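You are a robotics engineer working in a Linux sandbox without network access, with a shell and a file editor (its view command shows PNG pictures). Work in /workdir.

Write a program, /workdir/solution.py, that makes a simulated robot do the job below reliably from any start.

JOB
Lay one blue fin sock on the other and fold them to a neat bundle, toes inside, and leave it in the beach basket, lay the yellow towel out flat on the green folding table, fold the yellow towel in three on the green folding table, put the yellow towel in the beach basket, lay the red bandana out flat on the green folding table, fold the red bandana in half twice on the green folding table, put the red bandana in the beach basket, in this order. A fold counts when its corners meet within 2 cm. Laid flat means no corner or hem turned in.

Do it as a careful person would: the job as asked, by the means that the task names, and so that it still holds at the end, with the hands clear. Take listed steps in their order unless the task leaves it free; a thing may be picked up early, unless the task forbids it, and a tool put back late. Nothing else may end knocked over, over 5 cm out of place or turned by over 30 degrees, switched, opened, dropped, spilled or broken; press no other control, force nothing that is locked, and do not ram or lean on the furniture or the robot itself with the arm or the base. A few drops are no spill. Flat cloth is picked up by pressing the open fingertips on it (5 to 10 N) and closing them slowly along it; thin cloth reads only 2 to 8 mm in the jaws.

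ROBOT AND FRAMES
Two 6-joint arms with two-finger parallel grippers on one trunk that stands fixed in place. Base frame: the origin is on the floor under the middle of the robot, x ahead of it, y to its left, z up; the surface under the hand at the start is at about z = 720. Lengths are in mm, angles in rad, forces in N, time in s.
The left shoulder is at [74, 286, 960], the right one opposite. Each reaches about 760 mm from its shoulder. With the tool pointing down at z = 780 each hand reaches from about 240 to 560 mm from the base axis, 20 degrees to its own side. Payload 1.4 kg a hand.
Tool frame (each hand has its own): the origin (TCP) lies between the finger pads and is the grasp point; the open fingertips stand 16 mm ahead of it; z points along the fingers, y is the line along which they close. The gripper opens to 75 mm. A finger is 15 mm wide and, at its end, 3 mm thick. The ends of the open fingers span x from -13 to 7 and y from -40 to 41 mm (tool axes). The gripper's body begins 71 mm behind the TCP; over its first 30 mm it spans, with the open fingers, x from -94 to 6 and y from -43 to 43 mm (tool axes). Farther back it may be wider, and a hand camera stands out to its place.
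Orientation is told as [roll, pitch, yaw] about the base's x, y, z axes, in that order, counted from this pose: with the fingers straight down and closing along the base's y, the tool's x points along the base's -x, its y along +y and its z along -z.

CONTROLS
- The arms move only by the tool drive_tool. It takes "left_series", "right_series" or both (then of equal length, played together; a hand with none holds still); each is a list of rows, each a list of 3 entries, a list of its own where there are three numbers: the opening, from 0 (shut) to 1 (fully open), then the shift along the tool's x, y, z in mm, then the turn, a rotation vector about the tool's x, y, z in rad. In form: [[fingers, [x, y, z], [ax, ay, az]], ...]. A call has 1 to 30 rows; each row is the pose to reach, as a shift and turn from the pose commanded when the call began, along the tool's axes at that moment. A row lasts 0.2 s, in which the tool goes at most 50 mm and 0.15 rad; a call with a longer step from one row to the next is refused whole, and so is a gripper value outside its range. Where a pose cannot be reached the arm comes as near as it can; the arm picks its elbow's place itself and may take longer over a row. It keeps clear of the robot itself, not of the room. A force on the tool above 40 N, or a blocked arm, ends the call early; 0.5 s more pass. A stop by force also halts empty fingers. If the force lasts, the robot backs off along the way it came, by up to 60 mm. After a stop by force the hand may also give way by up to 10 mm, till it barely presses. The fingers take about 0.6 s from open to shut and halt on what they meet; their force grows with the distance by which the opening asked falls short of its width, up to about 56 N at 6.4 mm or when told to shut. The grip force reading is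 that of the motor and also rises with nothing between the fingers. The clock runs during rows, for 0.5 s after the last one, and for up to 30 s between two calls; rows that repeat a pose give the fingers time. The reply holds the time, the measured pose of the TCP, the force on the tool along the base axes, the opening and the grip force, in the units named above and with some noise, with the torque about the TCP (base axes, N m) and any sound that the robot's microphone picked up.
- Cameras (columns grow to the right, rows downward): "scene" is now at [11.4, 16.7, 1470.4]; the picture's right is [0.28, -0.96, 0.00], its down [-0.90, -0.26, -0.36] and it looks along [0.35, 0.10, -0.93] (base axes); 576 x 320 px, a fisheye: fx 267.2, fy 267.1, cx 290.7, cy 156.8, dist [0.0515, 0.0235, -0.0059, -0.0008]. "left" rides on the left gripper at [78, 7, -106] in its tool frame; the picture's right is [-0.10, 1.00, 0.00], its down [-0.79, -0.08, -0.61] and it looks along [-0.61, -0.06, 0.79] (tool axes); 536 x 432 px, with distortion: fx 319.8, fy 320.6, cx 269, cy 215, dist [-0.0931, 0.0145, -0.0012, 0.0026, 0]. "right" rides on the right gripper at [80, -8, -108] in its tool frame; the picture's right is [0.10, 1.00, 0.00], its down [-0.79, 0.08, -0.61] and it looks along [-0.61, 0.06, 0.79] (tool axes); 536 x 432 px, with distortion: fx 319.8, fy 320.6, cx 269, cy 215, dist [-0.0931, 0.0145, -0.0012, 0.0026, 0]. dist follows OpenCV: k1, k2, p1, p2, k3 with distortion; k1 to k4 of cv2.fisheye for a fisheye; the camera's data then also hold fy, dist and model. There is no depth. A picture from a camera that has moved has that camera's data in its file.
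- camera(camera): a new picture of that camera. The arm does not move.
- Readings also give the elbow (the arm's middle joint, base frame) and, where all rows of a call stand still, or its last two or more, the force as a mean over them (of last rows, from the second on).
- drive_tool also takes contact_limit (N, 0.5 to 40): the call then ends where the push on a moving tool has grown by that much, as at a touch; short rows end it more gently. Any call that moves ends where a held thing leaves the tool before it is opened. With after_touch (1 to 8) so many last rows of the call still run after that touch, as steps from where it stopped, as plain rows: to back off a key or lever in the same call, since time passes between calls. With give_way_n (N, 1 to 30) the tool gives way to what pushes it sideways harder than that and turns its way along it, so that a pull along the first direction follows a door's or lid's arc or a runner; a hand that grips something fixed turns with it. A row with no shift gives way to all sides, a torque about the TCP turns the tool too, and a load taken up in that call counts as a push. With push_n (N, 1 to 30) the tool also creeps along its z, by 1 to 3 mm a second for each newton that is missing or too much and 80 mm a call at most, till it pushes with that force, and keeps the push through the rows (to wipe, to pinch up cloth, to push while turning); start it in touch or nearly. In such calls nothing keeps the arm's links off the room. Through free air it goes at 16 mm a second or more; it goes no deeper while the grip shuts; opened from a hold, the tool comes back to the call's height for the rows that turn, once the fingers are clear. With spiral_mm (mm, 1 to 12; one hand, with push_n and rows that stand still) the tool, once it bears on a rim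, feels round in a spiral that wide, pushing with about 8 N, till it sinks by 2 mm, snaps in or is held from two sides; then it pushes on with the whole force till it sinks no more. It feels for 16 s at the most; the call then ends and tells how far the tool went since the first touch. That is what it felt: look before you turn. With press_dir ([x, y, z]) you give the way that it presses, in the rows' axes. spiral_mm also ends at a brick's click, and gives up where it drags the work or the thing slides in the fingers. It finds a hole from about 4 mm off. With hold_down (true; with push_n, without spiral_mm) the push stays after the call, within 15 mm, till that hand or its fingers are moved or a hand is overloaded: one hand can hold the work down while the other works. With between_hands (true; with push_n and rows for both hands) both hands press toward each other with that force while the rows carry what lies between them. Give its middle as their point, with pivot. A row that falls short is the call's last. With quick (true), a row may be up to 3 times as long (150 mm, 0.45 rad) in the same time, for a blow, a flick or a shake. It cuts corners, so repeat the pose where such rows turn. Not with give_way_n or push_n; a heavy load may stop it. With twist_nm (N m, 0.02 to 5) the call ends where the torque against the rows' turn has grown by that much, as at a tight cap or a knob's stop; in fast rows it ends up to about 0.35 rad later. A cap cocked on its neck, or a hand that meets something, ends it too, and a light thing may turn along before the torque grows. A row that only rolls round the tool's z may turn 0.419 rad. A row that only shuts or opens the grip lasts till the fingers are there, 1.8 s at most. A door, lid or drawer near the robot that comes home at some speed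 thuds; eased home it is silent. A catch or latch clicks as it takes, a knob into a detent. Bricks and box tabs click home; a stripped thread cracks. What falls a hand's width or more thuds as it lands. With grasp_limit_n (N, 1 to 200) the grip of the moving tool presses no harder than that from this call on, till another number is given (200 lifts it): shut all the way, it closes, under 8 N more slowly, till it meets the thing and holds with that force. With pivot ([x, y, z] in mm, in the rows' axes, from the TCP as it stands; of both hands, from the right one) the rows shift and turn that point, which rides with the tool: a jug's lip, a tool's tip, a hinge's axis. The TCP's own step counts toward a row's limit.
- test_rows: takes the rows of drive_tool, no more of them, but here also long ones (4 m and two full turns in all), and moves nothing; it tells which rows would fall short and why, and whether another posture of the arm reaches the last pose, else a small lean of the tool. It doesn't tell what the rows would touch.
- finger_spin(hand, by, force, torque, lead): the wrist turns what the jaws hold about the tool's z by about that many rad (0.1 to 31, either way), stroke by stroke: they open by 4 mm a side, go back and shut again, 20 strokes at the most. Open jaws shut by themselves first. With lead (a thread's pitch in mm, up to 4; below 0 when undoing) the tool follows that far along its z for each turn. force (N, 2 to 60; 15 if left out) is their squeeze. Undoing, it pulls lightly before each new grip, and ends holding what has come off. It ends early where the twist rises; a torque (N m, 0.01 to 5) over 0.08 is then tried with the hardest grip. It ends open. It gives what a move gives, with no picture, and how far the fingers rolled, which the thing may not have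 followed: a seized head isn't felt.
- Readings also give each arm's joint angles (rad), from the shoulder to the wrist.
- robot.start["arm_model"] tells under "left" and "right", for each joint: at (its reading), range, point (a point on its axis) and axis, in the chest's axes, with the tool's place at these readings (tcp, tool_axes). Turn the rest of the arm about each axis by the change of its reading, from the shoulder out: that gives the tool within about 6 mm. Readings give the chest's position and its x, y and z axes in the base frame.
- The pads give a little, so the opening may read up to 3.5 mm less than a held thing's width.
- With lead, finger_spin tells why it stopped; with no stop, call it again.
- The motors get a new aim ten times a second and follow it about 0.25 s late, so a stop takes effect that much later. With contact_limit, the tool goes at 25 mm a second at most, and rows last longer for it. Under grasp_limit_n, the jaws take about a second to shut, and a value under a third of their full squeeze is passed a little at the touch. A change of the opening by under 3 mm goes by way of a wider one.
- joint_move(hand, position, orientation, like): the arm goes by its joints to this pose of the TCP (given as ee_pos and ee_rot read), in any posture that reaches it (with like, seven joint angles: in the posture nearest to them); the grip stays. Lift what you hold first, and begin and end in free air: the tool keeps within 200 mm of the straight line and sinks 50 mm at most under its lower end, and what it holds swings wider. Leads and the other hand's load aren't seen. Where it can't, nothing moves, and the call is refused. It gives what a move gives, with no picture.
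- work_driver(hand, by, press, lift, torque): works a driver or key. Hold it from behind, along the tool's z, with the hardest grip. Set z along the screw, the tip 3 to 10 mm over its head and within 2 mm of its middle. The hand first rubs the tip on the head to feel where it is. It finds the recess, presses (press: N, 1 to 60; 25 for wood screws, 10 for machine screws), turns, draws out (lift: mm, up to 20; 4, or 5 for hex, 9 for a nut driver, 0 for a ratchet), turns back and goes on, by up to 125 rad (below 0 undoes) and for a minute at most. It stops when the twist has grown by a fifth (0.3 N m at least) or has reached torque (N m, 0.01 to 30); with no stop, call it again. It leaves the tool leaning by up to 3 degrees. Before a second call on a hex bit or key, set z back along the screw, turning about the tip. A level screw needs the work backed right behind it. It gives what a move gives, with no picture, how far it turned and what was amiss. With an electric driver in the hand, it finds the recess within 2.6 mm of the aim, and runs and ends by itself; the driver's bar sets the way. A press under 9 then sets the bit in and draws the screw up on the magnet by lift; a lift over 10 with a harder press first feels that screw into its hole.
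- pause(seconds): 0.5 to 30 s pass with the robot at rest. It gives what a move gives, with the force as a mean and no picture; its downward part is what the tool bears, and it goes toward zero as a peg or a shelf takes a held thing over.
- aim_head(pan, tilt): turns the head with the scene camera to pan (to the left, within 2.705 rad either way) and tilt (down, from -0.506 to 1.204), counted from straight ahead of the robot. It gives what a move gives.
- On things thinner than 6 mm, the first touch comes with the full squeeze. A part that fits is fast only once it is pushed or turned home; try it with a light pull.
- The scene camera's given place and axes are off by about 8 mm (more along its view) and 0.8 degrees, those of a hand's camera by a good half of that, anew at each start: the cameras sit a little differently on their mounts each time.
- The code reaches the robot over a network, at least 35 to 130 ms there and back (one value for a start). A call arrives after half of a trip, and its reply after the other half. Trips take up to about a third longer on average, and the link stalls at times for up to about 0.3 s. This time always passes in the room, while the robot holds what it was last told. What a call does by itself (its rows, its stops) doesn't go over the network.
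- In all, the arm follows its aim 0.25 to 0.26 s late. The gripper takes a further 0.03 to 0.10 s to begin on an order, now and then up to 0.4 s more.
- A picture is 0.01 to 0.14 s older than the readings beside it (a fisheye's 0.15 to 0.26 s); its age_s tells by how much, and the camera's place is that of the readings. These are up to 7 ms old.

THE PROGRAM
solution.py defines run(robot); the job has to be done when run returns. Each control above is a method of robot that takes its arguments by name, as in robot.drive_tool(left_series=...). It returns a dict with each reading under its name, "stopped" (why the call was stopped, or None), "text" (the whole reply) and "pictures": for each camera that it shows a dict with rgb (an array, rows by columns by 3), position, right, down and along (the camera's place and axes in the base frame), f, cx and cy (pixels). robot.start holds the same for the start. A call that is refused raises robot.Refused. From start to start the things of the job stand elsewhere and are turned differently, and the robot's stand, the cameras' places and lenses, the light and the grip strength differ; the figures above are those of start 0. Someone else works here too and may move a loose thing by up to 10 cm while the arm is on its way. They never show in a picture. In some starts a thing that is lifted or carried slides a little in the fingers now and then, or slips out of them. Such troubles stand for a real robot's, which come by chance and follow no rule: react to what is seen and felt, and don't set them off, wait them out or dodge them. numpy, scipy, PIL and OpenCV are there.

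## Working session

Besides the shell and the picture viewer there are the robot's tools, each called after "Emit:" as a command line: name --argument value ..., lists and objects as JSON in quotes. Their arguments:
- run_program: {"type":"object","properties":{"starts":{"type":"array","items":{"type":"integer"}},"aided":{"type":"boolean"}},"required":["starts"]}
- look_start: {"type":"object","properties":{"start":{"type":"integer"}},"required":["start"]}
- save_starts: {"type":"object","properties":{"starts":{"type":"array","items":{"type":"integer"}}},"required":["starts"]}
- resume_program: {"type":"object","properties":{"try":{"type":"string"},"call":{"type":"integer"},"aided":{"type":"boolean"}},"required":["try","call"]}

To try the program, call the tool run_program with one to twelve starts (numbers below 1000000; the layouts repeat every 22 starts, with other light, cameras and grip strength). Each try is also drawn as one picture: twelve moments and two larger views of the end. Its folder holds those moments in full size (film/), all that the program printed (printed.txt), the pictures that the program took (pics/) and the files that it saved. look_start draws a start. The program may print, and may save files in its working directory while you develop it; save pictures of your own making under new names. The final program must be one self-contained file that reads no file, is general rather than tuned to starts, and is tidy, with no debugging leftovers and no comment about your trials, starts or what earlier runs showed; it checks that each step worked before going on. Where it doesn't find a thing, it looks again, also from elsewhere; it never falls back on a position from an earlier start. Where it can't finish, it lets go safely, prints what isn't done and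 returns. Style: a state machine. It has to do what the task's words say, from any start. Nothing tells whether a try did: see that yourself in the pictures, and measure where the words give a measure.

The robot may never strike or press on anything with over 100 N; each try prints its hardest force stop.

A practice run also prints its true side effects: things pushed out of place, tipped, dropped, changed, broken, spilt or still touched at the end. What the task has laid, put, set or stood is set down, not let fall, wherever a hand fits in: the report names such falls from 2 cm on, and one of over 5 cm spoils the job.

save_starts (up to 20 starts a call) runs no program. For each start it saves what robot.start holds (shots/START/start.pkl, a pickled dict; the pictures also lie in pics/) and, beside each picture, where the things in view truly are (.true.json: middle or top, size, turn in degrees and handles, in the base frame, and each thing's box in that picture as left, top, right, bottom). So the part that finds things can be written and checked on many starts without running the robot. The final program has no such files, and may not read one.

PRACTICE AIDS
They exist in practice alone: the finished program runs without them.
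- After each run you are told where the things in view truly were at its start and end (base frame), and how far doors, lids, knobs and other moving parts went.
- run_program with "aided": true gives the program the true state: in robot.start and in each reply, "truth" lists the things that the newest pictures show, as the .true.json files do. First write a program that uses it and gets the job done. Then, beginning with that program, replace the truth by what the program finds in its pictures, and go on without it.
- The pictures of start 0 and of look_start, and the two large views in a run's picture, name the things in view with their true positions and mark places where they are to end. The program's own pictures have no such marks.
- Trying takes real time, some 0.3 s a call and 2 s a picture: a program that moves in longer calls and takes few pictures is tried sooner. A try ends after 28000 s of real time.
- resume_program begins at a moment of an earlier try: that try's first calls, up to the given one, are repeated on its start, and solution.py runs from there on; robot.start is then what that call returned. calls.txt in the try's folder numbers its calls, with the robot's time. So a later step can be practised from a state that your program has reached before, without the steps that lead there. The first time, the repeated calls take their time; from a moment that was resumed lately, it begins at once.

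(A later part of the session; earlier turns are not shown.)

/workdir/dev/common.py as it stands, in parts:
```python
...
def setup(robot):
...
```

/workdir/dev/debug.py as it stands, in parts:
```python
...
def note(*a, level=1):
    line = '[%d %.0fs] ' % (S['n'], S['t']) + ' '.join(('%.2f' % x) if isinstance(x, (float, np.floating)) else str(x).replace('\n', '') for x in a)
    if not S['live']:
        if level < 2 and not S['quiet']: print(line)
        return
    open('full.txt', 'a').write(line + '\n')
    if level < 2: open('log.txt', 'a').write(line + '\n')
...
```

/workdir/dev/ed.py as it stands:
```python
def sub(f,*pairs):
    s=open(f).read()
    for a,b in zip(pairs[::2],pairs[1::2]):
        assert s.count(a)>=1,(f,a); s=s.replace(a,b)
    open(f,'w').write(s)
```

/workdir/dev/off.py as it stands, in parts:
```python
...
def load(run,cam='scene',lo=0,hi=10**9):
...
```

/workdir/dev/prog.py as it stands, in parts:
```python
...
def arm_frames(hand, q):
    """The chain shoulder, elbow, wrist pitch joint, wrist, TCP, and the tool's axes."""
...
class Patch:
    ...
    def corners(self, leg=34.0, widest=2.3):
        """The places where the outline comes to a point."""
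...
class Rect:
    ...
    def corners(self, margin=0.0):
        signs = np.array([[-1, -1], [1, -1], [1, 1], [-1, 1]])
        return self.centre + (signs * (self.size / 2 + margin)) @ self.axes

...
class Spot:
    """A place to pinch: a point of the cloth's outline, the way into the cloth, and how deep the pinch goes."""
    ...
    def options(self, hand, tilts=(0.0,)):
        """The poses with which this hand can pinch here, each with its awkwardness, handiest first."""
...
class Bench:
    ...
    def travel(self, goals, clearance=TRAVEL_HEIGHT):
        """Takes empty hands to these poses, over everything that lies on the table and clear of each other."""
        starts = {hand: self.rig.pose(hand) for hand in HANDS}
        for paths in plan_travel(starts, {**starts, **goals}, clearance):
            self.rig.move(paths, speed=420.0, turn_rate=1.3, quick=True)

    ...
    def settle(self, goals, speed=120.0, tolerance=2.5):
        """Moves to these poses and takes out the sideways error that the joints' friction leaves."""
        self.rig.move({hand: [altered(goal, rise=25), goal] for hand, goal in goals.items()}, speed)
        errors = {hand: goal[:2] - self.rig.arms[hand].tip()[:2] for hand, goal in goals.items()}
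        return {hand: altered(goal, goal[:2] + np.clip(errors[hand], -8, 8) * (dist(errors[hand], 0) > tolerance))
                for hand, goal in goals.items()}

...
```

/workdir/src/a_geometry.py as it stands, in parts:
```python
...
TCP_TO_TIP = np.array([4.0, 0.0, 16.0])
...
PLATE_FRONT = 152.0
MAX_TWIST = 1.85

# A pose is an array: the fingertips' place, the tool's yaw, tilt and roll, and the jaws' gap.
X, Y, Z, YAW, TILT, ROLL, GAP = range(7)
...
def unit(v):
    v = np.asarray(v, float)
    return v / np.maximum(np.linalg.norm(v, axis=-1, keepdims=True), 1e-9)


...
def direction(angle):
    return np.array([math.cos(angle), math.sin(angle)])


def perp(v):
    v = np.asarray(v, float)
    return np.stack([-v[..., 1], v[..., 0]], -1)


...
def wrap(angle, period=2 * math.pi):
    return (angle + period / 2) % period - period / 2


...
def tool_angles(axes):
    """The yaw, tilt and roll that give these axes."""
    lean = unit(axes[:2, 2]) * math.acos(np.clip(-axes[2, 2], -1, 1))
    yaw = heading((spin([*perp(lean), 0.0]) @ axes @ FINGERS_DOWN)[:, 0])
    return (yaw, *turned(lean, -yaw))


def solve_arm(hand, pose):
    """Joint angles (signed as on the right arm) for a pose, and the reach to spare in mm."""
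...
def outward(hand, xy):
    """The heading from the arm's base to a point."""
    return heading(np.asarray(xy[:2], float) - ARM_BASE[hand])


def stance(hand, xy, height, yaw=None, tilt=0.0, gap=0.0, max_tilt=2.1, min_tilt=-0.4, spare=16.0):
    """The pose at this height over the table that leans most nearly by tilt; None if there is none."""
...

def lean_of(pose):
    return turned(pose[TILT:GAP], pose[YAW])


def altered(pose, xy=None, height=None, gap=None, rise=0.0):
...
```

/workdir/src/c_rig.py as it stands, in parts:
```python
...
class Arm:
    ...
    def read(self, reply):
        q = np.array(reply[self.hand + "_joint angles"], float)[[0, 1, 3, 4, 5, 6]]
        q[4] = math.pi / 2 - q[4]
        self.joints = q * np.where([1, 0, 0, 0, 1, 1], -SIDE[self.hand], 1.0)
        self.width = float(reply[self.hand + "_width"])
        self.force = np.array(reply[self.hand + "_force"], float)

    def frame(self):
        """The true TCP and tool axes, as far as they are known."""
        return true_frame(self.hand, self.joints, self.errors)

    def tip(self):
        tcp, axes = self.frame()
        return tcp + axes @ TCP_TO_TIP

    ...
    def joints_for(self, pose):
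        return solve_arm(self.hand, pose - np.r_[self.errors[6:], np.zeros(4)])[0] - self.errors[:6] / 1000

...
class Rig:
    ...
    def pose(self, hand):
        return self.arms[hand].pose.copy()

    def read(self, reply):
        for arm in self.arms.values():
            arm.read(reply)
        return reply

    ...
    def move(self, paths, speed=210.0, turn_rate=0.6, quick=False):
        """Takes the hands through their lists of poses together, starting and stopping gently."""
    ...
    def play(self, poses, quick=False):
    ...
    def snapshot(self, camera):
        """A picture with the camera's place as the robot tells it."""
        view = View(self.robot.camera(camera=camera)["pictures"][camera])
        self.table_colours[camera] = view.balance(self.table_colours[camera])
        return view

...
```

```bash
cd /workdir && cat src/j_socks.py dev/common.py dev/exp3.py dev/exp4.py dev/debug.py dev/build.py dev/lg dev/sheet.py dev/crop.py dev/tips.py dev/off.py; ls runs | tail -40
```

```text
class SockHandler(Handler):
    """Pairs and folds the socks."""

    def __init__(self, bench):
        super().__init__(bench, SOCKS)

    def look(self):
        socks = [Sock(patch) for patch in self.find()]
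        show("socks", socks[0].patch.chart, [], [[s.toe for s in socks], [p for s in socks for p in (s.cuff, s.ankle)]], "blue")  # dbg
        note("SOCKS", [(round(s.patch.area), round(s.length), s.heel_side) for s in socks])  # dbg
        return socks

    def plan_laying(self, sock, end, way, heel_side):
        """The handiest grip on the cuff, with a path that lays the sock toe first, going this way, the grip at end."""
        spot, plans = sock.cuff_spot(), []
        hang = unit(spot.centre() - sock.patch.centre)
        length = (spot.centre() - sock.patch.farthest(-hang)) @ hang
        turn = wrap(heading(way) - heading(hang) + math.pi * (heel_side != sock.heel_side))
        for hand in HANDS:
            for cost, pose in spot.options(hand):
                path = [poise(hand, pose[:2] - back * length * hang, up * length, pose[YAW])
                        for back, up in ((0.03, 0.2), (0.35, 0.7), (0.6, 1.1))]
                path += [poise(hand, end - (length + 35 - along) * way, height + 5, pose[YAW] + turn)
                         for along, height in trailing(length, length + 35)]
                if all(step is not None for step in path):
                    strain = max(abs(step[YAW] - pose[YAW] - turn) + abs(step[TILT]) for step in path[3:])
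                    plans.append((Grip(hand, spot, pose, cost + strain), path))
        return min(plans, key=lambda plan: plan[0].cost, default=None)

    def lay(self, plans):
        if not any(plans):
            raise Setback("the socks lie out of reach")
        grip, path = min(filter(None, plans), key=lambda plan: plan[0].cost)
        note("lay", grip.hand, grip.cost, grip.pose[[0, 1, 3, 4]], path[3][:6], path[-1][:6])  # dbg
        self.take({grip.hand: grip}, lift=0.0)
        self.rig.move({grip.hand: path[:4]}, speed=170)
        self.rig.wait(1.0)
        self.check_held([grip.hand])
        self.rig.snapshot("scene")  # dbg
        self.rig.move({grip.hand: path[4:]}, speed=130)
        self.bench.release([grip.hand], gap=40)

    def stack(self, socks):
        """Lays one sock on the other, cuff on cuff."""
        plans = []
        for upper, lower in itertools.permutations(socks, 2):
            end = lower.cuff_spot().centre()
            plans.append(self.plan_laying(upper, end, unit(end - lower.patch.centre), lower.heel_side))
        self.lay(plans)

    def turn_over(self, spot, target, level):
        """Folds the end at this spot over, so that its tip comes to lie at the target, on cloth this high."""
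        way = unit(target - spot.point)
        turn = 2 * wrap(heading(way) - heading(spot.inward))
        onward = turned(spot.inward, turn)
        grip = one_hand_grip(spot)
        if grip is None:
            raise Setback("the socks lie out of reach")
        hand, pose = grip.hand, grip.pose
        stroke = target - spot.depth * onward - pose[:2]
        self.take({hand: grip}, lift=0.0)
        self.rig.move({hand: [poise(hand, pose[:2] + share * stroke, 8 + share * level + rise * dist(stroke, 0),
                                    pose[YAW] + share * turn, (1 - share) * lean_of(pose))
                              for share, rise in FOLD_ARC]}, speed=110)
        self.check_held([hand])
        self.rig.snapshot(hand)  # dbg
        self.bench.release([hand], away={hand: 35 * onward})
        self.rig.snapshot(hand)  # dbg
import debug, traceback, pickle
START=int(os.getcwd().split('start')[-1].split('_')[0]) if 'start' in os.getcwd() else -1
def corners(name): return np.array(debug.truth(name)[0]['own_corners'])
def snap(b,name,pan=0.0):
    c=b.overview(pan); show(name,c,[],[np.array(t['own_corners']) for k in('yellow','red','blue') for t in debug.truth(k) or []]); return c
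def setup(robot):
    b=Bench(Rig(robot)); f=f'/workdir/dev/cache/{START}.pkl'
    if os.path.exists(f):
        b.rig.mounts,E,b.table,b.basket=pickle.load(open(f,'rb')); b.table=Rect(*b.table); b.basket=Rect(*b.basket)
        for h,a in b.rig.arms.items(): a.errors=E[h]; a.resync()
        b.park()
    else:
        b.survey(); b.calibrate(); b.survey()
        pickle.dump((b.rig.mounts,{h:a.errors for h,a in b.rig.arms.items()},*[(r.centre,r.angle,r.size) for r in (b.table,b.basket)]),open(f,'wb'))
    return b
def toss(b,xy,to=None,h=None,z=0):
    to=b.basket.centre-[70,0] if to is None else to
    h=h or ('right' if b.basket.centre[1]<0 else 'left'); p=stance(h,xy,z,gap=60); b.travel({h:altered(p,height=60)}); b.rig.move({h:altered(p,height=z-6)},speed=120); b.rig.play({h:[altered(p,height=z-6,gap=0)]})
    q=stance(h,to,250); b.rig.move({h:[altered(p,height=250,gap=0),q,stance(h,to,60)]},speed=240); b.rig.move({h:altered(b.rig.pose(h),gap=60)})
def run(robot):
    robot=debug.Proxy(robot)
    try: experiment(robot)
    except Exception: note(traceback.format_exc()[-600:].replace('\n',' | ').replace('  ','').replace('^','').replace('~',''))
    note('real',debug.time.time()-debug.S['t0'])
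def letgo(b):
    rig=b.rig
    hs=[h for h in HANDS if rig.pose(h)[GAP]<1]
    if hs:
        if max(rig.pose(h)[2] for h in hs)>760: rig.move({h:poise(h,[np.clip(rig.pose(h)[0]-0.4*(rig.pose(h)[2]-720),260,520),rig.pose(h)[1]],25,rig.pose(h)[3]) for h in hs})
        b.release(hs)
def quad(s):
    return np.array([min((c.point for c,f in s.corners),key=lambda c:dist(c,p)) for p in Rect.around(s.patch.outline).corners()])
def choice(P,i,j,share,twist=-1,gap=40.):
    o={0:1,1:0,2:3,3:2} if {i,j} in({0,3},{1,2}) else {0:3,3:0,1:2,2:1}
    return [Spot(P[k],unit(P[k-1]-P[k])+unit(P[(k+1)%4]-P[k]),24,gap,0.55,True) for k in(i,j)],[P[k]+share*(P[o[k]]-P[k]) for k in (i,j)],twist
def report(sp,tag):
    fab=sp.fabric; s=sp.look(); C=corners(fab.colour); R=Rect.around(s.patch.outline)
    note(tag,'open',debug.truth(fab.colour)[0]['lies_open'],'flat',s.flat(),[round(f,2) for c,f in s.corners],dist(C,np.roll(C,1,0)).round(),R.size.round(),s.patch.area/R.size.prod(),*([C] if s.flat() or 'FOLD' in tag else []))
    return s
def photo(b,xy):
    h='left' if xy[1]>0 else 'right'; b.park([OTHER[h]]); b.travel({h:b.viewpoint(h,np.array(xy[:2]),150)}); b.rig.snapshot(h)
def socks(b):
    H=SockHandler(b); T=lambda tag: note(tag,[np.array(t['own_corners']).astype(int).tolist() for t in debug.truth('blue')],[t['top_z'] for t in debug.truth('blue')])
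    H.stack(H.look()); s=H.look()[0]; T('STACK'); photo(b,s.ankle)
    if START in(0,3,5,7):
        way=np.array([math.copysign(1,s.leg[0]),0.]); y=s.patch.centre[1]
        H.lay([H.plan_laying(s,np.array([520. if way[0]>0 else 240,y]),turned(way,a),s.heel_side) for a in(0,)]); s=H.look()[0]; T('RELAID'); photo(b,s.ankle)
    cuff=s.cuff_spot(); tgt=s.point(0.6*s.length); H.turn_over(s.toe_spot(),tgt,14); p=H.find()[0]; T('TOE'); photo(b,s.ankle)
    axis=unit(s.point(0.3*s.length)-tgt); e=tgt+axis*((p.outline-tgt)@axis)[abs((p.outline-tgt)@perp(axis))<15].max()
    show('toe',p.chart,[],[e,tgt],'blue'); H.turn_over(cuff,e,28); p=H.find()[0]; T('CUFF'); photo(b,p.centre)
    run=((p.outline-tgt)@axis)[abs((p.outline-tgt)@perp(axis))<15]; e=tgt+axis*run.max(); L=np.ptp(run); show('cuff',p.chart,[],[e,tgt],'blue')
    v={0:0,3:1,5:2,7:0,1:1}[START]; h='right' if b.basket.centre[1]<0 else 'left'
    spot=[Spot(e,-axis,22,72,0.6),Spot(e-axis*L/2-perp(axis)*42,perp(axis),42,75,0.6),Spot(e,-axis,L/2,75,0.6)][v]
    g=one_hand_grip(spot,[h]); c=np.array([max(b.basket.centre[0]-110,330),b.basket.centre[1]])
    note('variant',v,L); H.stow(g,c,-turned(spot.inward,0.5*(outward(h,c)-outward(h,e))),L if v==0 else 50); T('STOWED'); photo(b,c); T('STOWED')
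def experiment(robot):
    b=setup(robot); rig=b.rig; snap(b,'s')
    if START in(0,1,3,5,7): return socks(b)
    fab=TOWEL if START in(11,10,12,18) else BANDANA
    for t in debug.truth('blue'): toss(b,np.array(t['centre'][:2])-[0,15])
    if fab is BANDANA: toss(b,np.array(debug.truth('yellow')[0]['centre'][:2]),np.array([280,b.table.corners()[2][1]-90]),'left',10)
    else: toss(b,0.5*(np.array(debug.truth('red')[0]['centre'][:2])+corners('red')[1,:2])-[20,0],np.array([620,b.table.corners()[2][1]-110]),'left',5)
    sp=SheetHandler(b,fab); variants=[(-1,35),(1,0),(0,35),(-1,0),(1,35)]; k=START%5; done=0
    for it in range(14):
        try:
            s=report(sp,'LOOK')
            if debug.S['t']>520: break
            if not s.flat(): sp.improve(s); continue
            Q=quad(s)
            if done<2 and debug.S['t']<400:
                C=corners(fab.colour); ids=[dist(C[:,:2],Q[i]).argmin() for i in(1,2)]; done+=1
                for back in(0,1):
                    tw,br=variants[k%5]; k+=1
                    if not back: c=choice(Q,1,2,1+45/dist(Q[0],Q[1]),tw)
                    else: c=choice(np.array([C[ids[0],:2],Q[1],Q[2],C[ids[1],:2]]),0,3,1,tw)
                    sp.fold([c],br); sp.look(); C=corners(fab.colour)
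                    note('VARIANT',fab.name,back,tw,br,[np.r_[(C[i,:2]-t)@p.outward,(C[i,:2]-t)@perp(p.outward),C[i,2]-720].round() for i,p,t in zip(ids,*c[:2])])
                continue
            if fab is TOWEL:
                sp.fold([choice(Q,2,3,2/3-0.02)]); Q=quad(report(sp,'FOLD1')); sp.fold([choice(Q,0,1,0.99)]); s=report(sp,'FOLD2')
            else:
                sp.fold([choice(Q,1,2,1)]); Q=quad(report(sp,'FOLD1')); sp.fold([choice(Q,i,j,1,tw,44) for i,j in((0,1),(2,3)) for tw in(-1,1)]); s=report(sp,'FOLD2')
            photo(b,s.patch.centre); b.park(); rig.wait(0.5); break
        except Setback as e:
            note('SETBACK',e); letgo(b)
def experiment(robot):
    b=setup(robot); rig=b.rig; h='left'; arm=rig.arms[h]
    inward=unit([-1,-1])
    for din,dout,F,roll in ((44,4,7,0),(32,-12,7,0.04),(32,-12,12,0),(32,8,10,-0.03),(26,-10,10,0.0),(40,-10,10,0.0)):
        c=corners('red')[0,:2] if debug.truth('red') else np.array([658.,207])
        sp=Spot(c,inward,(din+dout)/2,din-dout,0.1); p=sp.options(h)[0][1]
        p[ROLL]=roll*np.sign(-perp(direction(p[YAW]))@inward)
        b.travel({h:altered(p,height=40)},40 if dist(rig.pose(h)[:2],c)<80 else 150)
        p=b.settle({h:altered(p,height=16)})[h]; p=altered(p,height=-6)
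        for k in range(4):
            rig.move({h:p},speed=50); lack=F-arm.force[2]
            if lack<1.5: break
            p=altered(p,rise=-np.clip(2*lack,-2,9))
        p=rig.pose(h); note('TEST',din,dout,F,roll,'tilt',p[TILT],'cmd',p[Z]-720,'tip',(arm.tip()[:2]-c)@inward,(arm.tip()[:2]-c)@perp(inward),arm.tip()[2],arm.force,np.round(tool_angles(arm.frame()[1]),3))
        rig.snapshot(h)
        for s in(0.6,0.25,0):
            try: rig.play({h:[altered(rig.pose(h),gap=s*sp.gap)]})
            except Setback: pass
            rig.snapshot(h); k=corners('red')[0]; note('   ',arm.width,'corner',(k[:2]-c)@inward,k[2],'tip',(arm.tip()[:2]-c)@inward,arm.tip()[2],arm.force[2])
        rig.move({h:altered(p,height=8,gap=0)}); rig.move({h:altered(p,p[:2]-8*inward,height=8,gap=0)}); b.release([h]); rig.snapshot(h)
"""development aids: log file, annotated pictures, robot proxy"""
import os, time, pickle, numpy as np, cv2
np.set_printoptions(suppress=True, precision=2, linewidth=220)
S = dict(n=0, t=0.0, truth={}, k=0, live=False, t0=time.time(), log=[], quiet=False)
def note(*a, level=1):
    line = '[%d %.0fs] ' % (S['n'], S['t']) + ' '.join(('%.2f' % x) if isinstance(x, (float, np.floating)) else str(x).replace('\n', '') for x in a)
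    if not S['live']:
        if level < 2 and not S['quiet']: print(line)
        return
    open('full.txt', 'a').write(line + '\n')
    if level < 2: open('log.txt', 'a').write(line + '\n')
COL = [(255, 0, 255), (255, 255, 0), (0, 140, 255), (255, 255, 255), (0, 0, 0), (0, 255, 0)]
def draw(chart, lines=(), points=(), size=None, text=''):
    im = (chart.image * 130).clip(0, 255).astype('u1')[..., ::-1].copy()
    im[~chart.seen] = im[~chart.seen] // 2 + np.array([50, 0, 50], 'u1')
    k = chart.step if size is None else size / max(im.shape[:2])
    im = cv2.resize(im, None, fx=k, fy=k, interpolation=cv2.INTER_LINEAR)
    P = lambda p: np.round((chart.cells(np.asarray(p, float)[..., :2]) + 0.5) * k - 0.5).astype(np.int32)
    for i, l in enumerate(lines):
        if l is not None and len(l): cv2.polylines(im, [P(l)], True, COL[i % 6], 1)
    for i, p in enumerate(points):
        if p is not None and len(p):
            for q in np.atleast_2d(p): cv2.circle(im, tuple(int(v) for v in P(q)), 3, COL[i % 6], -1)
    im = np.ascontiguousarray(im.transpose(1, 0, 2)[::-1, ::-1])
    cv2.putText(im, text, (3, 16), 0, 0.55, (255, 255, 255), 1, cv2.LINE_AA)
    return im
def own(name):
    t = truth(name)
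    return np.array(t[0]['own_corners']) if t else np.zeros((0, 3))
def nearest(name, p):
    c = own(name)
    if not len(c): return None
    d = np.linalg.norm(c - p, axis=1); return '#%d:%.0f' % (d.argmin(), d.min())
def lowest(name, rig):
    c = own(name)
    return round(max(a.tip()[2] for a in rig.arms.values()) - c[:, 2].min()) if len(c) else None
def show(name, chart, lines=(), points=(), colour=None):
    points = list(points) + [None] * (2 - len(points)) + [own(colour)]
    if not S['live']:
        S['last'] = draw(chart, lines, points, text=name); return
    os.makedirs('dbg', exist_ok=True); S['k'] += 1
    cv2.imwrite('dbg/%03d_%04d_%s.jpg' % (S['k'], S['n'], name.replace(' ', '_')), draw(chart, lines, points, text='%d %s' % (S['n'], name)))
def truth(name):
    return S['truth'].get(name)
class Proxy:
    def __init__(self, robot, n=0):
        self.r = robot; self.start = robot.start; self.Refused = robot.Refused; S['live'] = True; S['n'] = n; self.last = robot.start
        self.eat(robot.start)
    def eat(self, r):
        if 'time' in r: S['t'] = r['time']; self.last = r
        T = {}
        for t in r.get('truth', []) or []:
            if 'own_corners' in t: T.setdefault(t['name'].split()[0], []).append(t)
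        S['truth'].update(T)
    def __getattr__(self, name):
        def f(**kw):
            r = getattr(self.r, name)(**kw); S['n'] += 1; self.eat(r)
            if r.get('stopped'): note('STOPPED', r['stopped'])
            if name == 'camera':
                os.makedirs('meta', exist_ok=True)
                c = kw['camera']
                pickle.dump(dict(camera=c, picture=r['pictures'][c], truth=r.get('truth'),
                                 reply={k: v for k, v in self.last.items() if k not in ('pictures', 'text', 'truth')}), open('meta/%04d.pkl' % S['n'], 'wb'))
            else:
                extra = [l for l in r['text'].split('\n') if not l.startswith(('left_', 'right_', 'chest', 'head', 'time', 'stop', 'left joints allow', 'right joints allow'))]
                if extra: note('TEXT', extra)
            return r
        return f
"""build.py [exp file] -> solution.py with debugging (and dev/prog.py);  build.py final -> clean solution.py"""
import sys, glob, re
src = '\n\n'.join(open(f).read().rstrip('\n') + '\n' for f in sorted(glob.glob('/workdir/src/*.py')))
open('/workdir/dev/prog.py', 'w').write(src)
if len(sys.argv) > 1:
    if sys.argv[1] == 'final':
        out = ''.join(l for l in src.splitlines(True) if not l.rstrip().endswith('# dbg'))
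    else:
        out = "import os\nos.environ['OMP_NUM_THREADS']=os.environ['OPENBLAS_NUM_THREADS']='1'\nimport sys; sys.path.insert(0,'/workdir/dev')\n" + src + '\n\n' + open('/workdir/dev/common.py').read() + open(sys.argv[1]).read()
    compile(out, 'solution.py', 'exec'); open('/workdir/solution.py', 'w').write(out)
#!/bin/sh
sed -E 's/array\(//g; s/np\.float64\(//g; s/\.([], ])/\1/g; s/ +/ /g; s/\[ /[/g; s/[(),'"'"']//g' "$@" | cut -c1-${W:-260}
"""sheet.py width cols files... -> tmp/a.png"""
import sys,cv2,numpy as np,os
w=int(sys.argv[1]); n=int(sys.argv[2]); ims=[]
for f in sys.argv[3:]:
    im=cv2.imread(f); k=w/im.shape[1]; ims.append((cv2.resize(im,(w,int(im.shape[0]*k)),interpolation=cv2.INTER_AREA if k<1 else cv2.INTER_CUBIC),f))
H=int(np.median([i.shape[0] for i,f in ims])); out=[]
for im,f in ims:
    if im.shape[0]>H: im=cv2.resize(im,(int(w*H/im.shape[0]),H),interpolation=cv2.INTER_AREA)
    o=np.zeros((H,w,3),'u1'); o[:im.shape[0],:im.shape[1]]=im
    t=f.split('start')[-1].split('/')[0]+' '+os.path.basename(f)[:-4]
    cv2.putText(o,t,(3,H-5),0,0.42,(0,0,0),3,cv2.LINE_AA); cv2.putText(o,t,(3,H-5),0,0.42,(255,255,255),1,cv2.LINE_AA); out.append(o)
while len(out)%n: out.append(out[0]*0)
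cv2.imwrite('/workdir/tmp/a.png',np.vstack([np.hstack(out[i:i+n]) for i in range(0,len(out),n)]))
"""crop.py width cols files: the middle of table charts"""
import sys,cv2,numpy as np,os
w=int(sys.argv[1]); n=int(sys.argv[2]); out=[]
for f in sys.argv[3:]:
    im=cv2.imread(f); H,W=im.shape[:2]
    if W>900: im=im[H-640:H-30,W//2-420:W//2+340]
    im=cv2.resize(im,(w,int(w*0.8)),interpolation=cv2.INTER_AREA); t=f.split('start')[-1].split('/')[0]+' '+os.path.basename(f)[4:-4]
    cv2.putText(im,t,(3,14),0,0.42,(255,255,255),1,cv2.LINE_AA); out.append(im)
while len(out)%n: out.append(out[0]*0)
cv2.imwrite('/workdir/tmp/a.png',np.vstack([np.hstack(out[i:i+n]) for i in range(0,len(out),n)]))
import sys,cv2,numpy as np
n=int(sys.argv[1]); o=[cv2.resize(cv2.imread(f)[60:250,160:390],(300,248)) for f in sys.argv[2:]]
while len(o)%n: o.append(o[0]*0)
cv2.imwrite('/workdir/tmp/a.png',np.vstack([np.hstack(o[i:i+n]) for i in range(0,len(o),n)]))
"""offline access to the pictures of a run"""
import sys,glob,pickle,os,numpy as np,cv2
sys.path.insert(0,'/workdir/dev')
import debug
from prog import *
def load(run,cam='scene',lo=0,hi=10**9):
    st=int(run.rstrip('/').split('start')[-1].split('_')[0])
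    f=run+'/calib.pkl' if os.path.exists(run+'/calib.pkl') else f'/workdir/dev/cache/{st}.pkl'
    mounts,E,table,basket=pickle.load(open(f,'rb'))
    b=Bench(None); b.table=Rect(*table); b.basket=Rect(*basket)
    for f in sorted(glob.glob(run+'/meta/*.pkl')):
        n=int(f[-8:-4])
        if not lo<=n<=hi: continue
        m=pickle.load(open(f,'rb'))
        if m['camera'] not in cam: continue
        if 'rgb' not in m['picture']:
            k=sorted(glob.glob(run+'/meta/*.pkl')).index(f)
            pics=sorted([p for p in glob.glob(run+'/pics/*.png') if not os.path.basename(p).startswith('000')],key=lambda p:int(os.path.basename(p).split('_')[0]))
            pics=pics[len(pics)-len(glob.glob(run+'/meta/*.pkl')):]
            m['picture']['rgb']=cv2.imread(pics[k])[...,::-1]
        v=View(m['picture']); v.balance(np.array([90.,132,112])); c=m['camera']
        if c=='scene': v=v.remounted(mounts['scene'])
        else:
            a=Arm(c,m['reply']); a.errors=E[c]; v=hand_view(v,c,a.joints,a.errors,mounts[c]); v.hidden=gripper_mask(v,*a.frame(),a.width)
        T={}
        for t in m['truth'] or []:
            if 'own_corners' in t: T.setdefault(t['name'].split()[0],[]).append(t)
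        yield n,v,b,T
def chart(v,b,step=2.0,height=3.0):
    low,_,high,_=b.table.corners(margin=30); return Chart(v,low,high,step,height)
def sheet(ims,cols,w=None):
    if w: ims=[cv2.resize(i,(w,int(i.shape[0]*w/i.shape[1])),interpolation=cv2.INTER_AREA) for i in ims]
    H=max(i.shape[0] for i in ims); W=max(i.shape[1] for i in ims)
    ims=[np.pad(i,((0,H-i.shape[0]),(0,W-i.shape[1]),(0,0))) for i in ims]
    while len(ims)%cols: ims.append(ims[0]*0)
    cv2.imwrite('/workdir/tmp/a.png',np.vstack([np.hstack(ims[i:i+cols]) for i in range(0,len(ims),cols)]))
002_start1
004_start11
005_start10
005_start11
005_start12
005_start6
006_start11
006_start12
006_start14
006_start6
007_start10
007_start11
007_start14
007_start20
007_start4
007_start6
008_start10
008_start11
008_start14
008_start20
008_start4
008_start6
009_start20
010_start20
011_start10
011_start11
012_start0
012_start1
012_start10
012_start11
012_start12
012_start14
012_start18
012_start20
012_start3
012_start4
012_start5
012_start6
013_start6
014_start6
```

```bash
cd /workdir && dev/lg runs/014_start6/log.txt; ls runs/014_start6 runs/014_start6/pics; ls runs/012_start3/pics | tail -30; cat start0/pics/000_scene.true.json 2>/dev/null | head -60; ls shots | head -30
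```

```text
[2 330s] anchor left True [2.36 0.63 0.4 ]
[3 331s] anchor right True [0.05 -0 -0.82]
[8 337s] TEST 44 4 7 0 tilt 0.60 cmd -22.80 tip 17.18 9.04 722.96 [-4.1 1.9 6.4] [-0.79 0.65 0.02]
[11 343s] 24.40 corner -0.00 721.00 tip 19.97 723.57 4.60
[13 345s] 8.50 corner 9.90 721.00 tip 17.25 723.52 4.80
[15 346s] 0.10 corner 1.41 721.00 tip 16.91 723.17 3.50
[20 350s] Traceback most recent call last: | File "solution.py" line 1685 in run | try: experimentrobot | | File "solution.py" line 1710 in experiment | sp=Spotcinwarddin+dout/2din-dout0.1; p=sp.optionsh[0][1] | | IndexError: list index out of range | 
[20 350s] real 46.64
runs/014_start6:
calls.txt
film
film.png
full.txt
log.txt
meta
pics
printed.txt
solution.py

runs/014_start6/pics:
218_left.json
218_left.png
220_left.json
220_left.png
222_left.json
222_left.png
225_left.json
225_left.png
230_left.json
230_left.png
120_right.json
120_right.png
122_right.json
122_right.png
128_right.json
128_right.png
132_right.json
132_right.png
135_scene.json
135_scene.png
137_right.json
137_right.png
139_right.json
139_right.png
147_right.json
147_right.png
150_right.json
150_right.png
154_scene.json
154_scene.png
156_right.json
156_right.png
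158_right.json
158_right.png
164_right.json
164_right.png
165_left.json
165_left.png
171_right.json
171_right.png
0
1
10
11
12
13
14
15
16
17
18
19
2
20
21
22
23
3
4
5
6
7
8
9
```

```bash
cd /workdir && python3 dev/sheet.py 400 4 runs/012_start3/pics/{120,122,128,132,137,139,147,150,156,158,164,171}_right.png && cp tmp/a.png tmp/b.png; python3 dev/sheet.py 400 3 runs/014_start6/pics/*.png; cat shots/6/pics/000_scene.true.json | head -c 3000
```

```text
{"time_s": 0.0, "things": [{"name": "beach basket", "top": [477.0, -447.0, 724.0], "size": [282.0, 392.0], "yaw": -92.0}, {"name": "blue fin sock", "centre": [380.0, 26.0, 723.0], "corners": [[222.0, 80.0, 725.0], [566.0, -33.0, 723.0], [556.0, 42.0, 726.0], [234.0, 137.0, 725.0]], "top_z": 730.0, "own_corners": [[229.0, 134.0, 726.0], [343.0, -50.0, 722.0], [566.0, -33.0, 723.0], [556.0, 42.0, 726.0]], "lies_open": 1.0, "neck": [359.0, 47.0, 722.0], "box": [255, 90, 327, 186]}, {"name": "blue fin sock", "centre": [375.0, -151.0, 723.0], "corners": [[234.0, -61.0, 725.0], [541.0, -253.0, 723.0], [549.0, -178.0, 726.0], [259.0, -8.0, 725.0]], "top_z": 730.0, "own_corners": [[254.0, -9.0, 726.0], [320.0, -215.0, 722.0], [541.0, -253.0, 723.0], [549.0, -178.0, 726.0]], "lies_open": 1.0, "neck": [359.0, -125.0, 722.0], "box": [305, 108, 385, 187]}, {"name": "yellow towel", "centre": [391.0, 384.0, 742.0], "corners": [[286.0, 447.0, 739.0], [322.0, 236.0, 734.0], [483.0, 368.0, 724.0], [410.0, 524.0, 723.0]], "top_z": 781.0, "own_corners": [[342.0, 403.0, 723.0], [410.0, 524.0, 723.0], [455.0, 465.0, 731.0], [322.0, 236.0, 734.0]], "lies_open": 0.25, "box": [156, 92, 230, 150]}, {"name": "green folding table", "top": [500.0, -40.0, 720.0], "size": [1180.0, 680.0], "yaw": -90.0}, {"name": "red bandana", "centre": [680.0, 348.0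, 756.0], "corners": [[583.0, 249.0, 729.0], [660.0, 249.0, 743.0], [754.0, 475.0, 721.0], [669.0, 454.0, 754.0]], "top_z": 834.0, "own_corners": [[709.0, 350.0, 721.0], [583.0, 249.0, 729.0], [731.0, 330.0, 728.0], [754.0, 475.0, 721.0]], "lies_open": 0.13, "box": [206, 32, 249, 80]}]}
```

View /workdir/tmp/b.png

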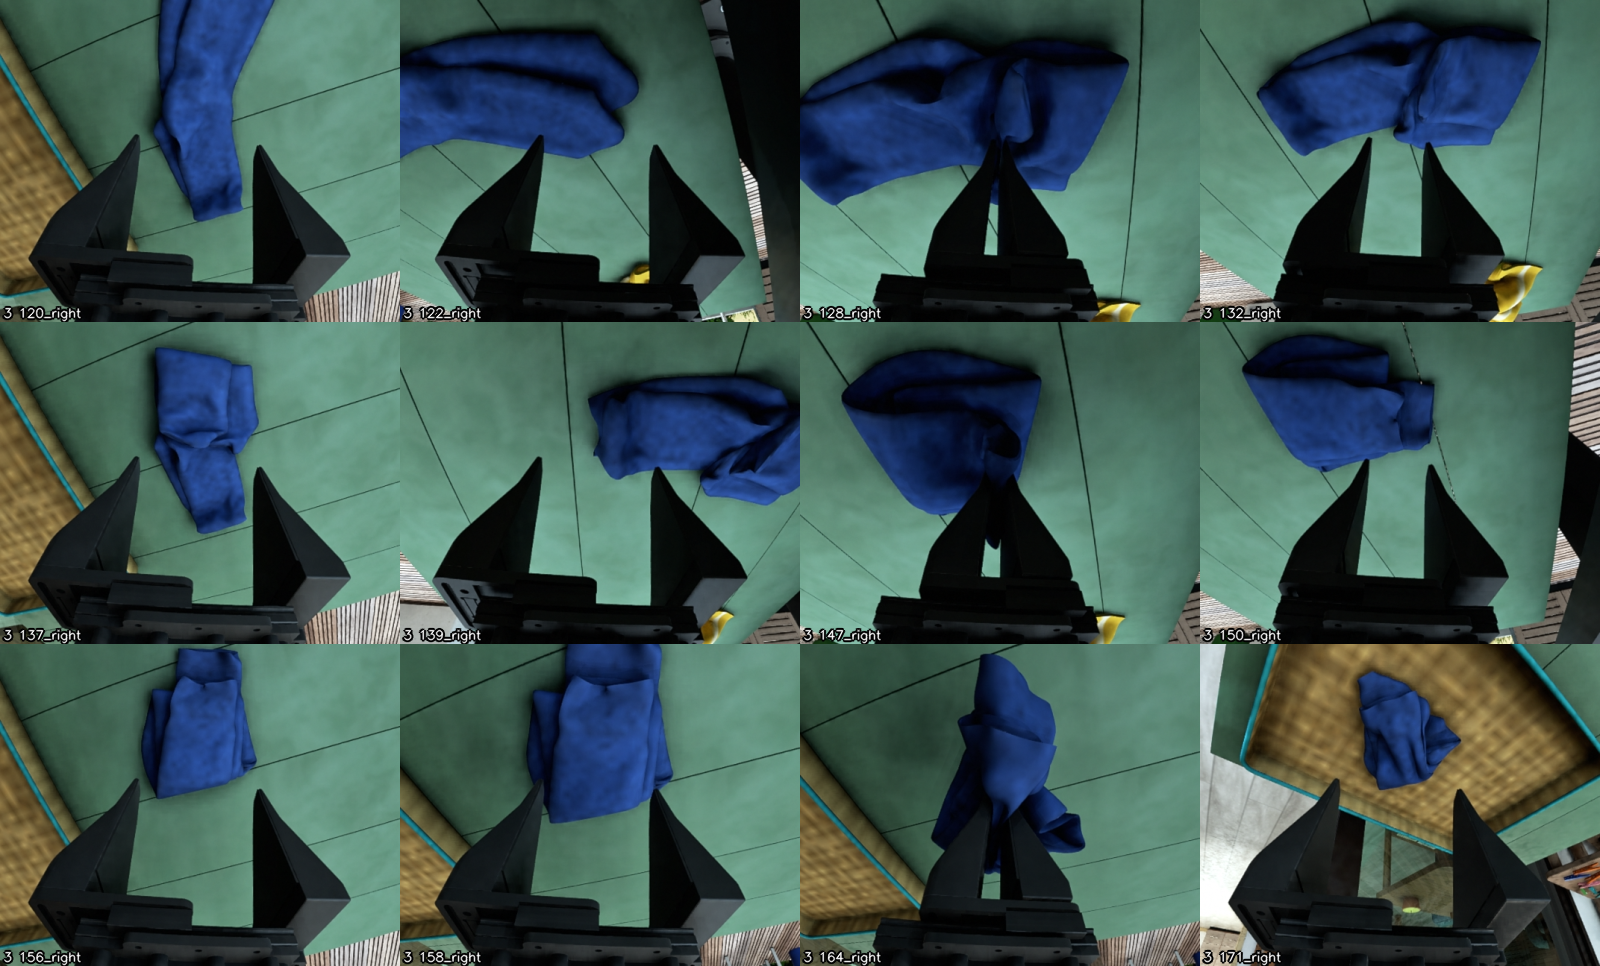

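View /workdir/tmp/a.png

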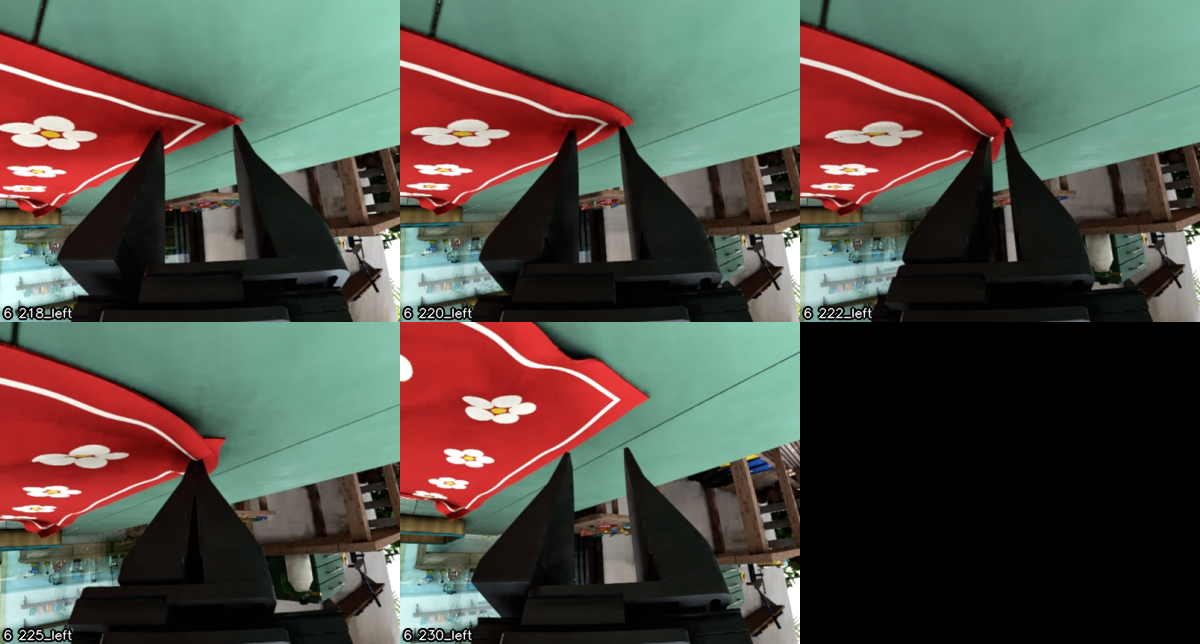

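```bash
cd /workdir && cat dev/exp5.py | head -30; cat > dev/exp6.py <<'E'
def experiment(robot):
    b=setup(robot); rig=b.rig; h='left'; arm=rig.arms[h]; D=[]
    for xy,tilt,tw in (((640,400),0.6,0.0),((420,330),0.0,0.9)):
        p=stance(h,np.array(xy,float),20,outward(h,xy)+tw,tilt,30.)
        b.travel({h:p})
        for z in (8,-4,-14,-24,-32,20):
            rig.move({h:altered(p,height=z)},speed=60); r=robot.pause(seconds=0.5); rig.read(r)
            D.append((arm.joints_for(arm.pose),arm.joints.copy(),arm.force.copy(),np.array(r[h+'_ft_torque'])))
            note(z,(D[-1][1]-D[-1][0])*1000,arm.force,D[-1][3],arm.tip()-altered(p,height=0)[:3])
    pickle.dump(D,open('/workdir/tmp/stiff.pkl','wb'))
E
python3 dev/build.py dev/exp6.py
```

```text
def experiment(robot):
    rig=Rig(robot); b=Bench(rig); b.park(); rng=np.random.default_rng(START); out=[]
    def rp(h,xy,z):
        for _ in range(50):
            p=np.array([*xy,720+z,outward(h,xy)+rng.uniform(-1.8,1.8),rng.choice([0,0,0.4,rng.uniform(-0.4,0.62)]),0,rng.choice([0,40,70])])
            if z>200: g=p[GAP]; p=poise(h,xy,z,p); p=None if p is None else altered(p,gap=g)
            if p is not None and within_reach(h,p): return p
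    for it in range(700):
        if len(out)>=260: break
        if it%3:
            c=np.array([rng.uniform(280,560),rng.uniform(-150,150)]); a=np.pi/2+rng.uniform(-1.7,1.7)*rng.choice([0,1,1]); z=rng.choice([20,20,20,300,500])
            P={h:rp(h,c+SIDE[h]*80*direction(a),z) for h in HANDS}
            if any(p is None for p in P.values()): continue
            R={h:[altered(P[h],c+SIDE[h]*d*direction(a)) for d in np.linspace(160,20,29)] for h in HANDS}
        else:
            h=HANDS[it%2]; y=SIDE[h]*rng.uniform(-150,500); p=rp(h,(300,y),rng.choice([5,5,70,150]))
            if p is None: continue
            R={h:[altered(p,(x,y)) for x in np.linspace(310,170,29)]}
        try: r=robot.r.test_rows(**{h+'_series':[rig.arms[h].row_for(p) for p in R[h]] for h in R})
        except robot.Refused as e: note(e); continue
        out.append((R,r['text']))
    pickle.dump(out,open('coll.pkl','wb'))
```

Emit:
resume_program --try "012_start6" --call 176 --aided true

```text
start 6: the program ran to its end; ended at 358 s after 29 calls; force stops 0; side effects: none; picture: runs/015_start6/film.png
truly, at the start (base frame, mm): beach basket top [477.0, -447.0, 724.0], turned -92.0 degrees; blue fin sock middle [380.0, 26.0, 723.0], its own corners (two of the hem, then the upper outer ends) [[229.0, 134.0, 726.0], [343.0, -50.0, 722.0], [566.0, -33.0, 723.0], [556.0, 42.0, 726.0]], the middle of its top edge [359.0, 47.0, 722.0], 100% lying open; blue fin sock middle [375.0, -151.0, 723.0], its own corners (two of the hem, then the upper outer ends) [[254.0, -9.0, 726.0], [320.0, -215.0, 722.0], [541.0, -253.0, 723.0], [549.0, -178.0, 726.0]], the middle of its top edge [359.0, -125.0, 722.0], 100% lying open; yellow towel middle [391.0, 384.0, 742.0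], its own corners [[342.0, 403.0, 723.0], [410.0, 524.0, 723.0], [455.0, 465.0, 731.0], [322.0, 236.0, 734.0]], 25% lying open; green folding table top [500.0, -40.0, 720.0], turned -90.0 degrees; red bandana middle [680.0, 348.0, 756.0], its own corners [[709.0, 350.0, 721.0], [583.0, 249.0, 729.0], [731.0, 330.0, 728.0], [754.0, 475.0, 721.0]], 13% lying open
truly, at the end (base frame, mm): beach basket top [475.0, -449.0, 724.0], turned -91.0 degrees; blue fin sock middle [406.0, -454.0, 736.0], its own corners (two of the hem, then the upper outer ends) [[425.0, -461.0, 725.0], [336.0, -462.0, 725.0], [426.0, -488.0, 726.0], [434.0, -503.0, 729.0]], the middle of its top edge [402.0, -455.0, 745.0], 35% lying open; blue fin sock middle [412.0, -452.0, 756.0], its own corners (two of the hem, then the upper outer ends) [[423.0, -447.0, 748.0], [344.0, -434.0, 771.0], [430.0, -493.0, 744.0], [458.0, -447.0, 730.0]], the middle of its top edge [411.0, -442.0, 764.0], 39% lying open; yellow towel middle [298.0, 487.0, 747.0], its own corners [[265.0, 568.0, 723.0], [297.0, 561.0, 669.0], [313.0, 572.0, 781.0], [235.0, 393.0, 723.0]], 19% lying open; green folding table top [500.0, -40.0, 720.0], turned -90.0 degrees; red bandana middle [450.0, 9.0, 723.0], its own corners [[658.0, 207.0, 721.0], [275.0, 166.0, 721.0], [268.0, -114.0, 724.0], [610.0, -166.0, 750.0]], 86% lying open; beach basket middle [475.0, -449.0, 740.0], turned -91.0 degrees
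```

```bash
cd /workdir && dev/lg runs/015_start6/log.txt; cat > tmp/t6.py <<'E'
import sys; sys.path.insert(0,'/workdir/dev')
from prog import *
import pickle
D=pickle.load(open('/workdir/tmp/stiff.pkl','rb'))
T=[];Q=[]
for qc,q,F,M in D:
    c0,a0=arm_frames('left',q); J=[]
    for i in range(6):
        c,a=arm_frames('left',q+1e-5*np.eye(6)[i]); J.append(np.r_[(c[4]-c0[4])/1e-2, Rotation.from_matrix(a@a0.T).as_rotvec()/1e-5])
    T.append(np.array(J)@np.r_[F,M]); Q.append(q-qc)
T=np.array(T);Q=np.array(Q); print(T)
for i in range(6):
    p=np.polyfit(Q[:,i],T[:,i],1); print(i,p,np.std(T[:,i]-np.polyval(p,Q[:,i])))
E
python3 tmp/t6.py
```

```text
[2 330s] anchor left True [0.39 0.27 -0.03]
[3 331s] anchor right True [0.05 -0 -0.82]
[6 335s] 8 [-1.69 -14.67 7.43 1.2 1.35 -5.7 ] [0 -0.4 -0.2] [0 0.01 0 ] [0.65 -0.93 13.75]
[8 336s] -4 [-1.69 -14.37 5.04 2.28 1.35 -5.7 ] [-1.8 0.3 2.5] [0.04 0.05 -0.01] [1.28 -0.82 2.27]
[10 338s] -14 [-1.69 -31.78 -0.19 22.93 1.35 -5.7 ] [-4.4 -1.3 5.1] [0.08 0.04 0.05] [2.54 -0.61 1.74]
[12 340s] -24 [0.31 -50.1 -4.51 46.57 1.35 -5.7 ] [-8.4 -2.5 9.3] [0.11 0.06 0.08] [2.99 0.67 1.12]
[14 342s] -32 [0.31 -65.4 -6.19 64.54 1.35 -5.7 ] [-10.4 -2.1 12.8] [0.18 0.07 0.14] [3.42 0.74 0.51]
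[16 345s] 20 [-1.69 10.67 0.56 -7.27 1.35 -5.7 ] [0.8 -0.5 -1.1] [-0.01 0.04 0.02] [-0.64 -1.15 14.51]
[19 348s] 8 [-2.55 -9.44 -4.66 13.06 3.32 -1.85] [0.9 -1 0.9] [-0.01 -0.02 -0.03] [0.8 -0.24 12.27]
[21 350s] -4 [-2.55 -14.85 5.86 7.95 3.32 -3.85] [-0.5 0.1 1.5] [0.03 0.04 0 ] [-0.83 -0.59 0.3 ]
[23 352s] -14 [-0.55 -40.04 2.61 34.39 3.32 -3.85] [-2.6 0.3 7.6] [0.06 0.1 0.04] [-0.03 0.28 0.23]
[25 354s] -24 [0.45 -59.96 -6.14 68.06 0.32 1.15] [-2.7 -0.4 13.2] [0.09 0.17 0.03] [0.2 0.3 -0.43]
[27 356s] -32 [0.45 -73 -16.86 100.81 -3.68 3.15] [-3.7 1.4 16.5] [0.1 -0.07 -0.03] [0.12 -0.39 -1.1 ]
[29 358s] 20 [0.45 7.79 -6.01 -7.83 -3.68 -0.85] [1.9 0.6 0 ] [0.03 -0.02 -0.03] [2.88 -0.03 18.2 ]
[29 358s] real 33.68
[[-0.23  0.14  0.1   0.05 -0.06 -0.02]
 [ 0.34 -0.98 -0.19  0.17  0.14  0.06]
 [-0.27 -1.84 -0.11  0.51  0.01 -0.02]
 [-0.53 -3.28 -0.08  1.01 -0.02 -0.05]
 [-0.04 -4.84 -0.59  1.08  0.2  -0.03]
 [-0.35  0.51  0.17 -0.01 -0.1  -0.05]
 [-0.42 -0.48 -0.45 -0.16 -0.23 -0.03]
 [ 0.05 -0.37 -0.    0.19  0.02  0.02]
 [ 0.23 -1.94 -0.06  0.92 -0.03  0.06]
 [-0.03 -3.73 -0.76  1.21 -0.28  0.05]
 [ 0.59 -4.94 -1.21  1.27 -0.1   0.19]
 [ 0.13 -0.43 -0.82 -0.5   0.07 -0.02]]
0 [81.94  0.03] 0.30439815518716856
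1 [65.28  0.08] 0.5257054103738311
2 [54.46 -0.23] 0.20267907936300328
3 [15.85  0.02] 0.2359827918545398
4 [-3.1  -0.03] 0.13185647483507487
5 [15.1   0.07] 0.04858046523600363
```

```bash
cd /workdir && cat > tmp/e.py <<'E'
import sys; sys.path.insert(0,'/workdir/dev')
from ed import sub
sub('src/a_geometry.py','''MAX_TWIST = 1.85
''','''MAX_TWIST = 1.85
JOINT_STIFFNESS = np.array([68e3, 68e3, 68e3, 16e3, 16e3, 16e3])
''','''def lean_of(pose):''','''def pressing(hand, pose, force):
    """The pose to command so that the soft joints press the fingertips straight down where they stand in this one."""
    def tip_frame(q):
        chain, axes = arm_frames(hand, q)
        return chain[4] + axes @ TCP_TO_TIP, axes

    q = solve_arm(hand, pose)[0]
    levers = np.array([tip_frame(q + 1e-4 * step)[0][2] - tip_frame(q)[0][2] for step in np.eye(6)]) / 1e-4
    tip, axes = tip_frame(q - force * levers / JOINT_STIFFNESS)
    yaw, tilt, roll = tool_angles(axes)
    return np.array([*tip, pose[YAW] + wrap(yaw - pose[YAW]), tilt, roll, pose[GAP]])


def lean_of(pose):''')
E
cat dev/ed.py; python3 tmp/e.py; cat > dev/exp4.py <<'E'
def experiment(robot):
    b=setup(robot); rig=b.rig; h='left'; arm=rig.arms[h]
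    inward=unit([-1,-1]); c=np.array([658.,207])
    p=stance(h,c+130*inward,1,gap=70.); b.travel({h:altered(p,height=30)})
    rig.move({h:[pressing(h,p,5),pressing(h,altered(p,p[:2]+[-90,-30]),5),altered(p,p[:2]+[-90,-30],50)]},speed=80); rig.snapshot(h)
    for din,dout,F,roll in ((44,4,7,0),(32,-12,7,0.0),(32,-12,7,0.04),(32,6,8,0),(26,-10,8,0.0),(26,5,8,0.0),(20,-10,8,0.0),(40,-10,8,0.0)):
        c=corners('red')[0,:2]
        sp=Spot(c,inward,(din+dout)/2,din-dout,0.1); p=sp.options(h)[0][1]
        p[ROLL]=roll*np.sign(-perp(direction(p[YAW]))@inward)
        p=b.settle({h:altered(p,height=10)},tolerance=1.5)[h]; p=altered(p,height=1); q=pressing(h,p,F)
        rig.move({h:[p,q]},speed=50)
        note('TEST',din,dout,F,roll,'tilt',p[TILT],'cmd',q[Z]-720,'tip',(arm.tip()[:2]-c)@inward,(arm.tip()[:2]-c)@perp(inward),arm.tip()[2],arm.force,np.round(tool_angles(arm.frame()[1]),3))
        rig.snapshot(h)
        try: rig.play({h:[altered(q,gap=s*sp.gap) for s in(0.7,0.4,0.15,0)]})
        except Setback: rig.play({h:[altered(q,gap=0)]})
        w=arm.width
        rig.move({h:altered(p,p[:2]+15*inward,height=60,gap=0)})
        rig.snapshot(h); k=corners('red')[0]-arm.tip(); note('   ',w,arm.width,'corner-tip',k[:2]@inward,k[:2]@perp(inward),k[2])
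        p=altered(p,p[:2]-5*inward,gap=0); q=pressing(h,p,3)
        rig.move({h:[p,q,altered(q,gap=sp.gap),altered(p,height=50,gap=sp.gap)]},speed=80); rig.snapshot(h)
E
python3 dev/build.py dev/exp4.py
```

```text
def sub(f,*pairs):
    s=open(f).read()
    for a,b in zip(pairs[::2],pairs[1::2]):
        assert s.count(a)>=1,(f,a); s=s.replace(a,b)
    open(f,'w').write(s)
```

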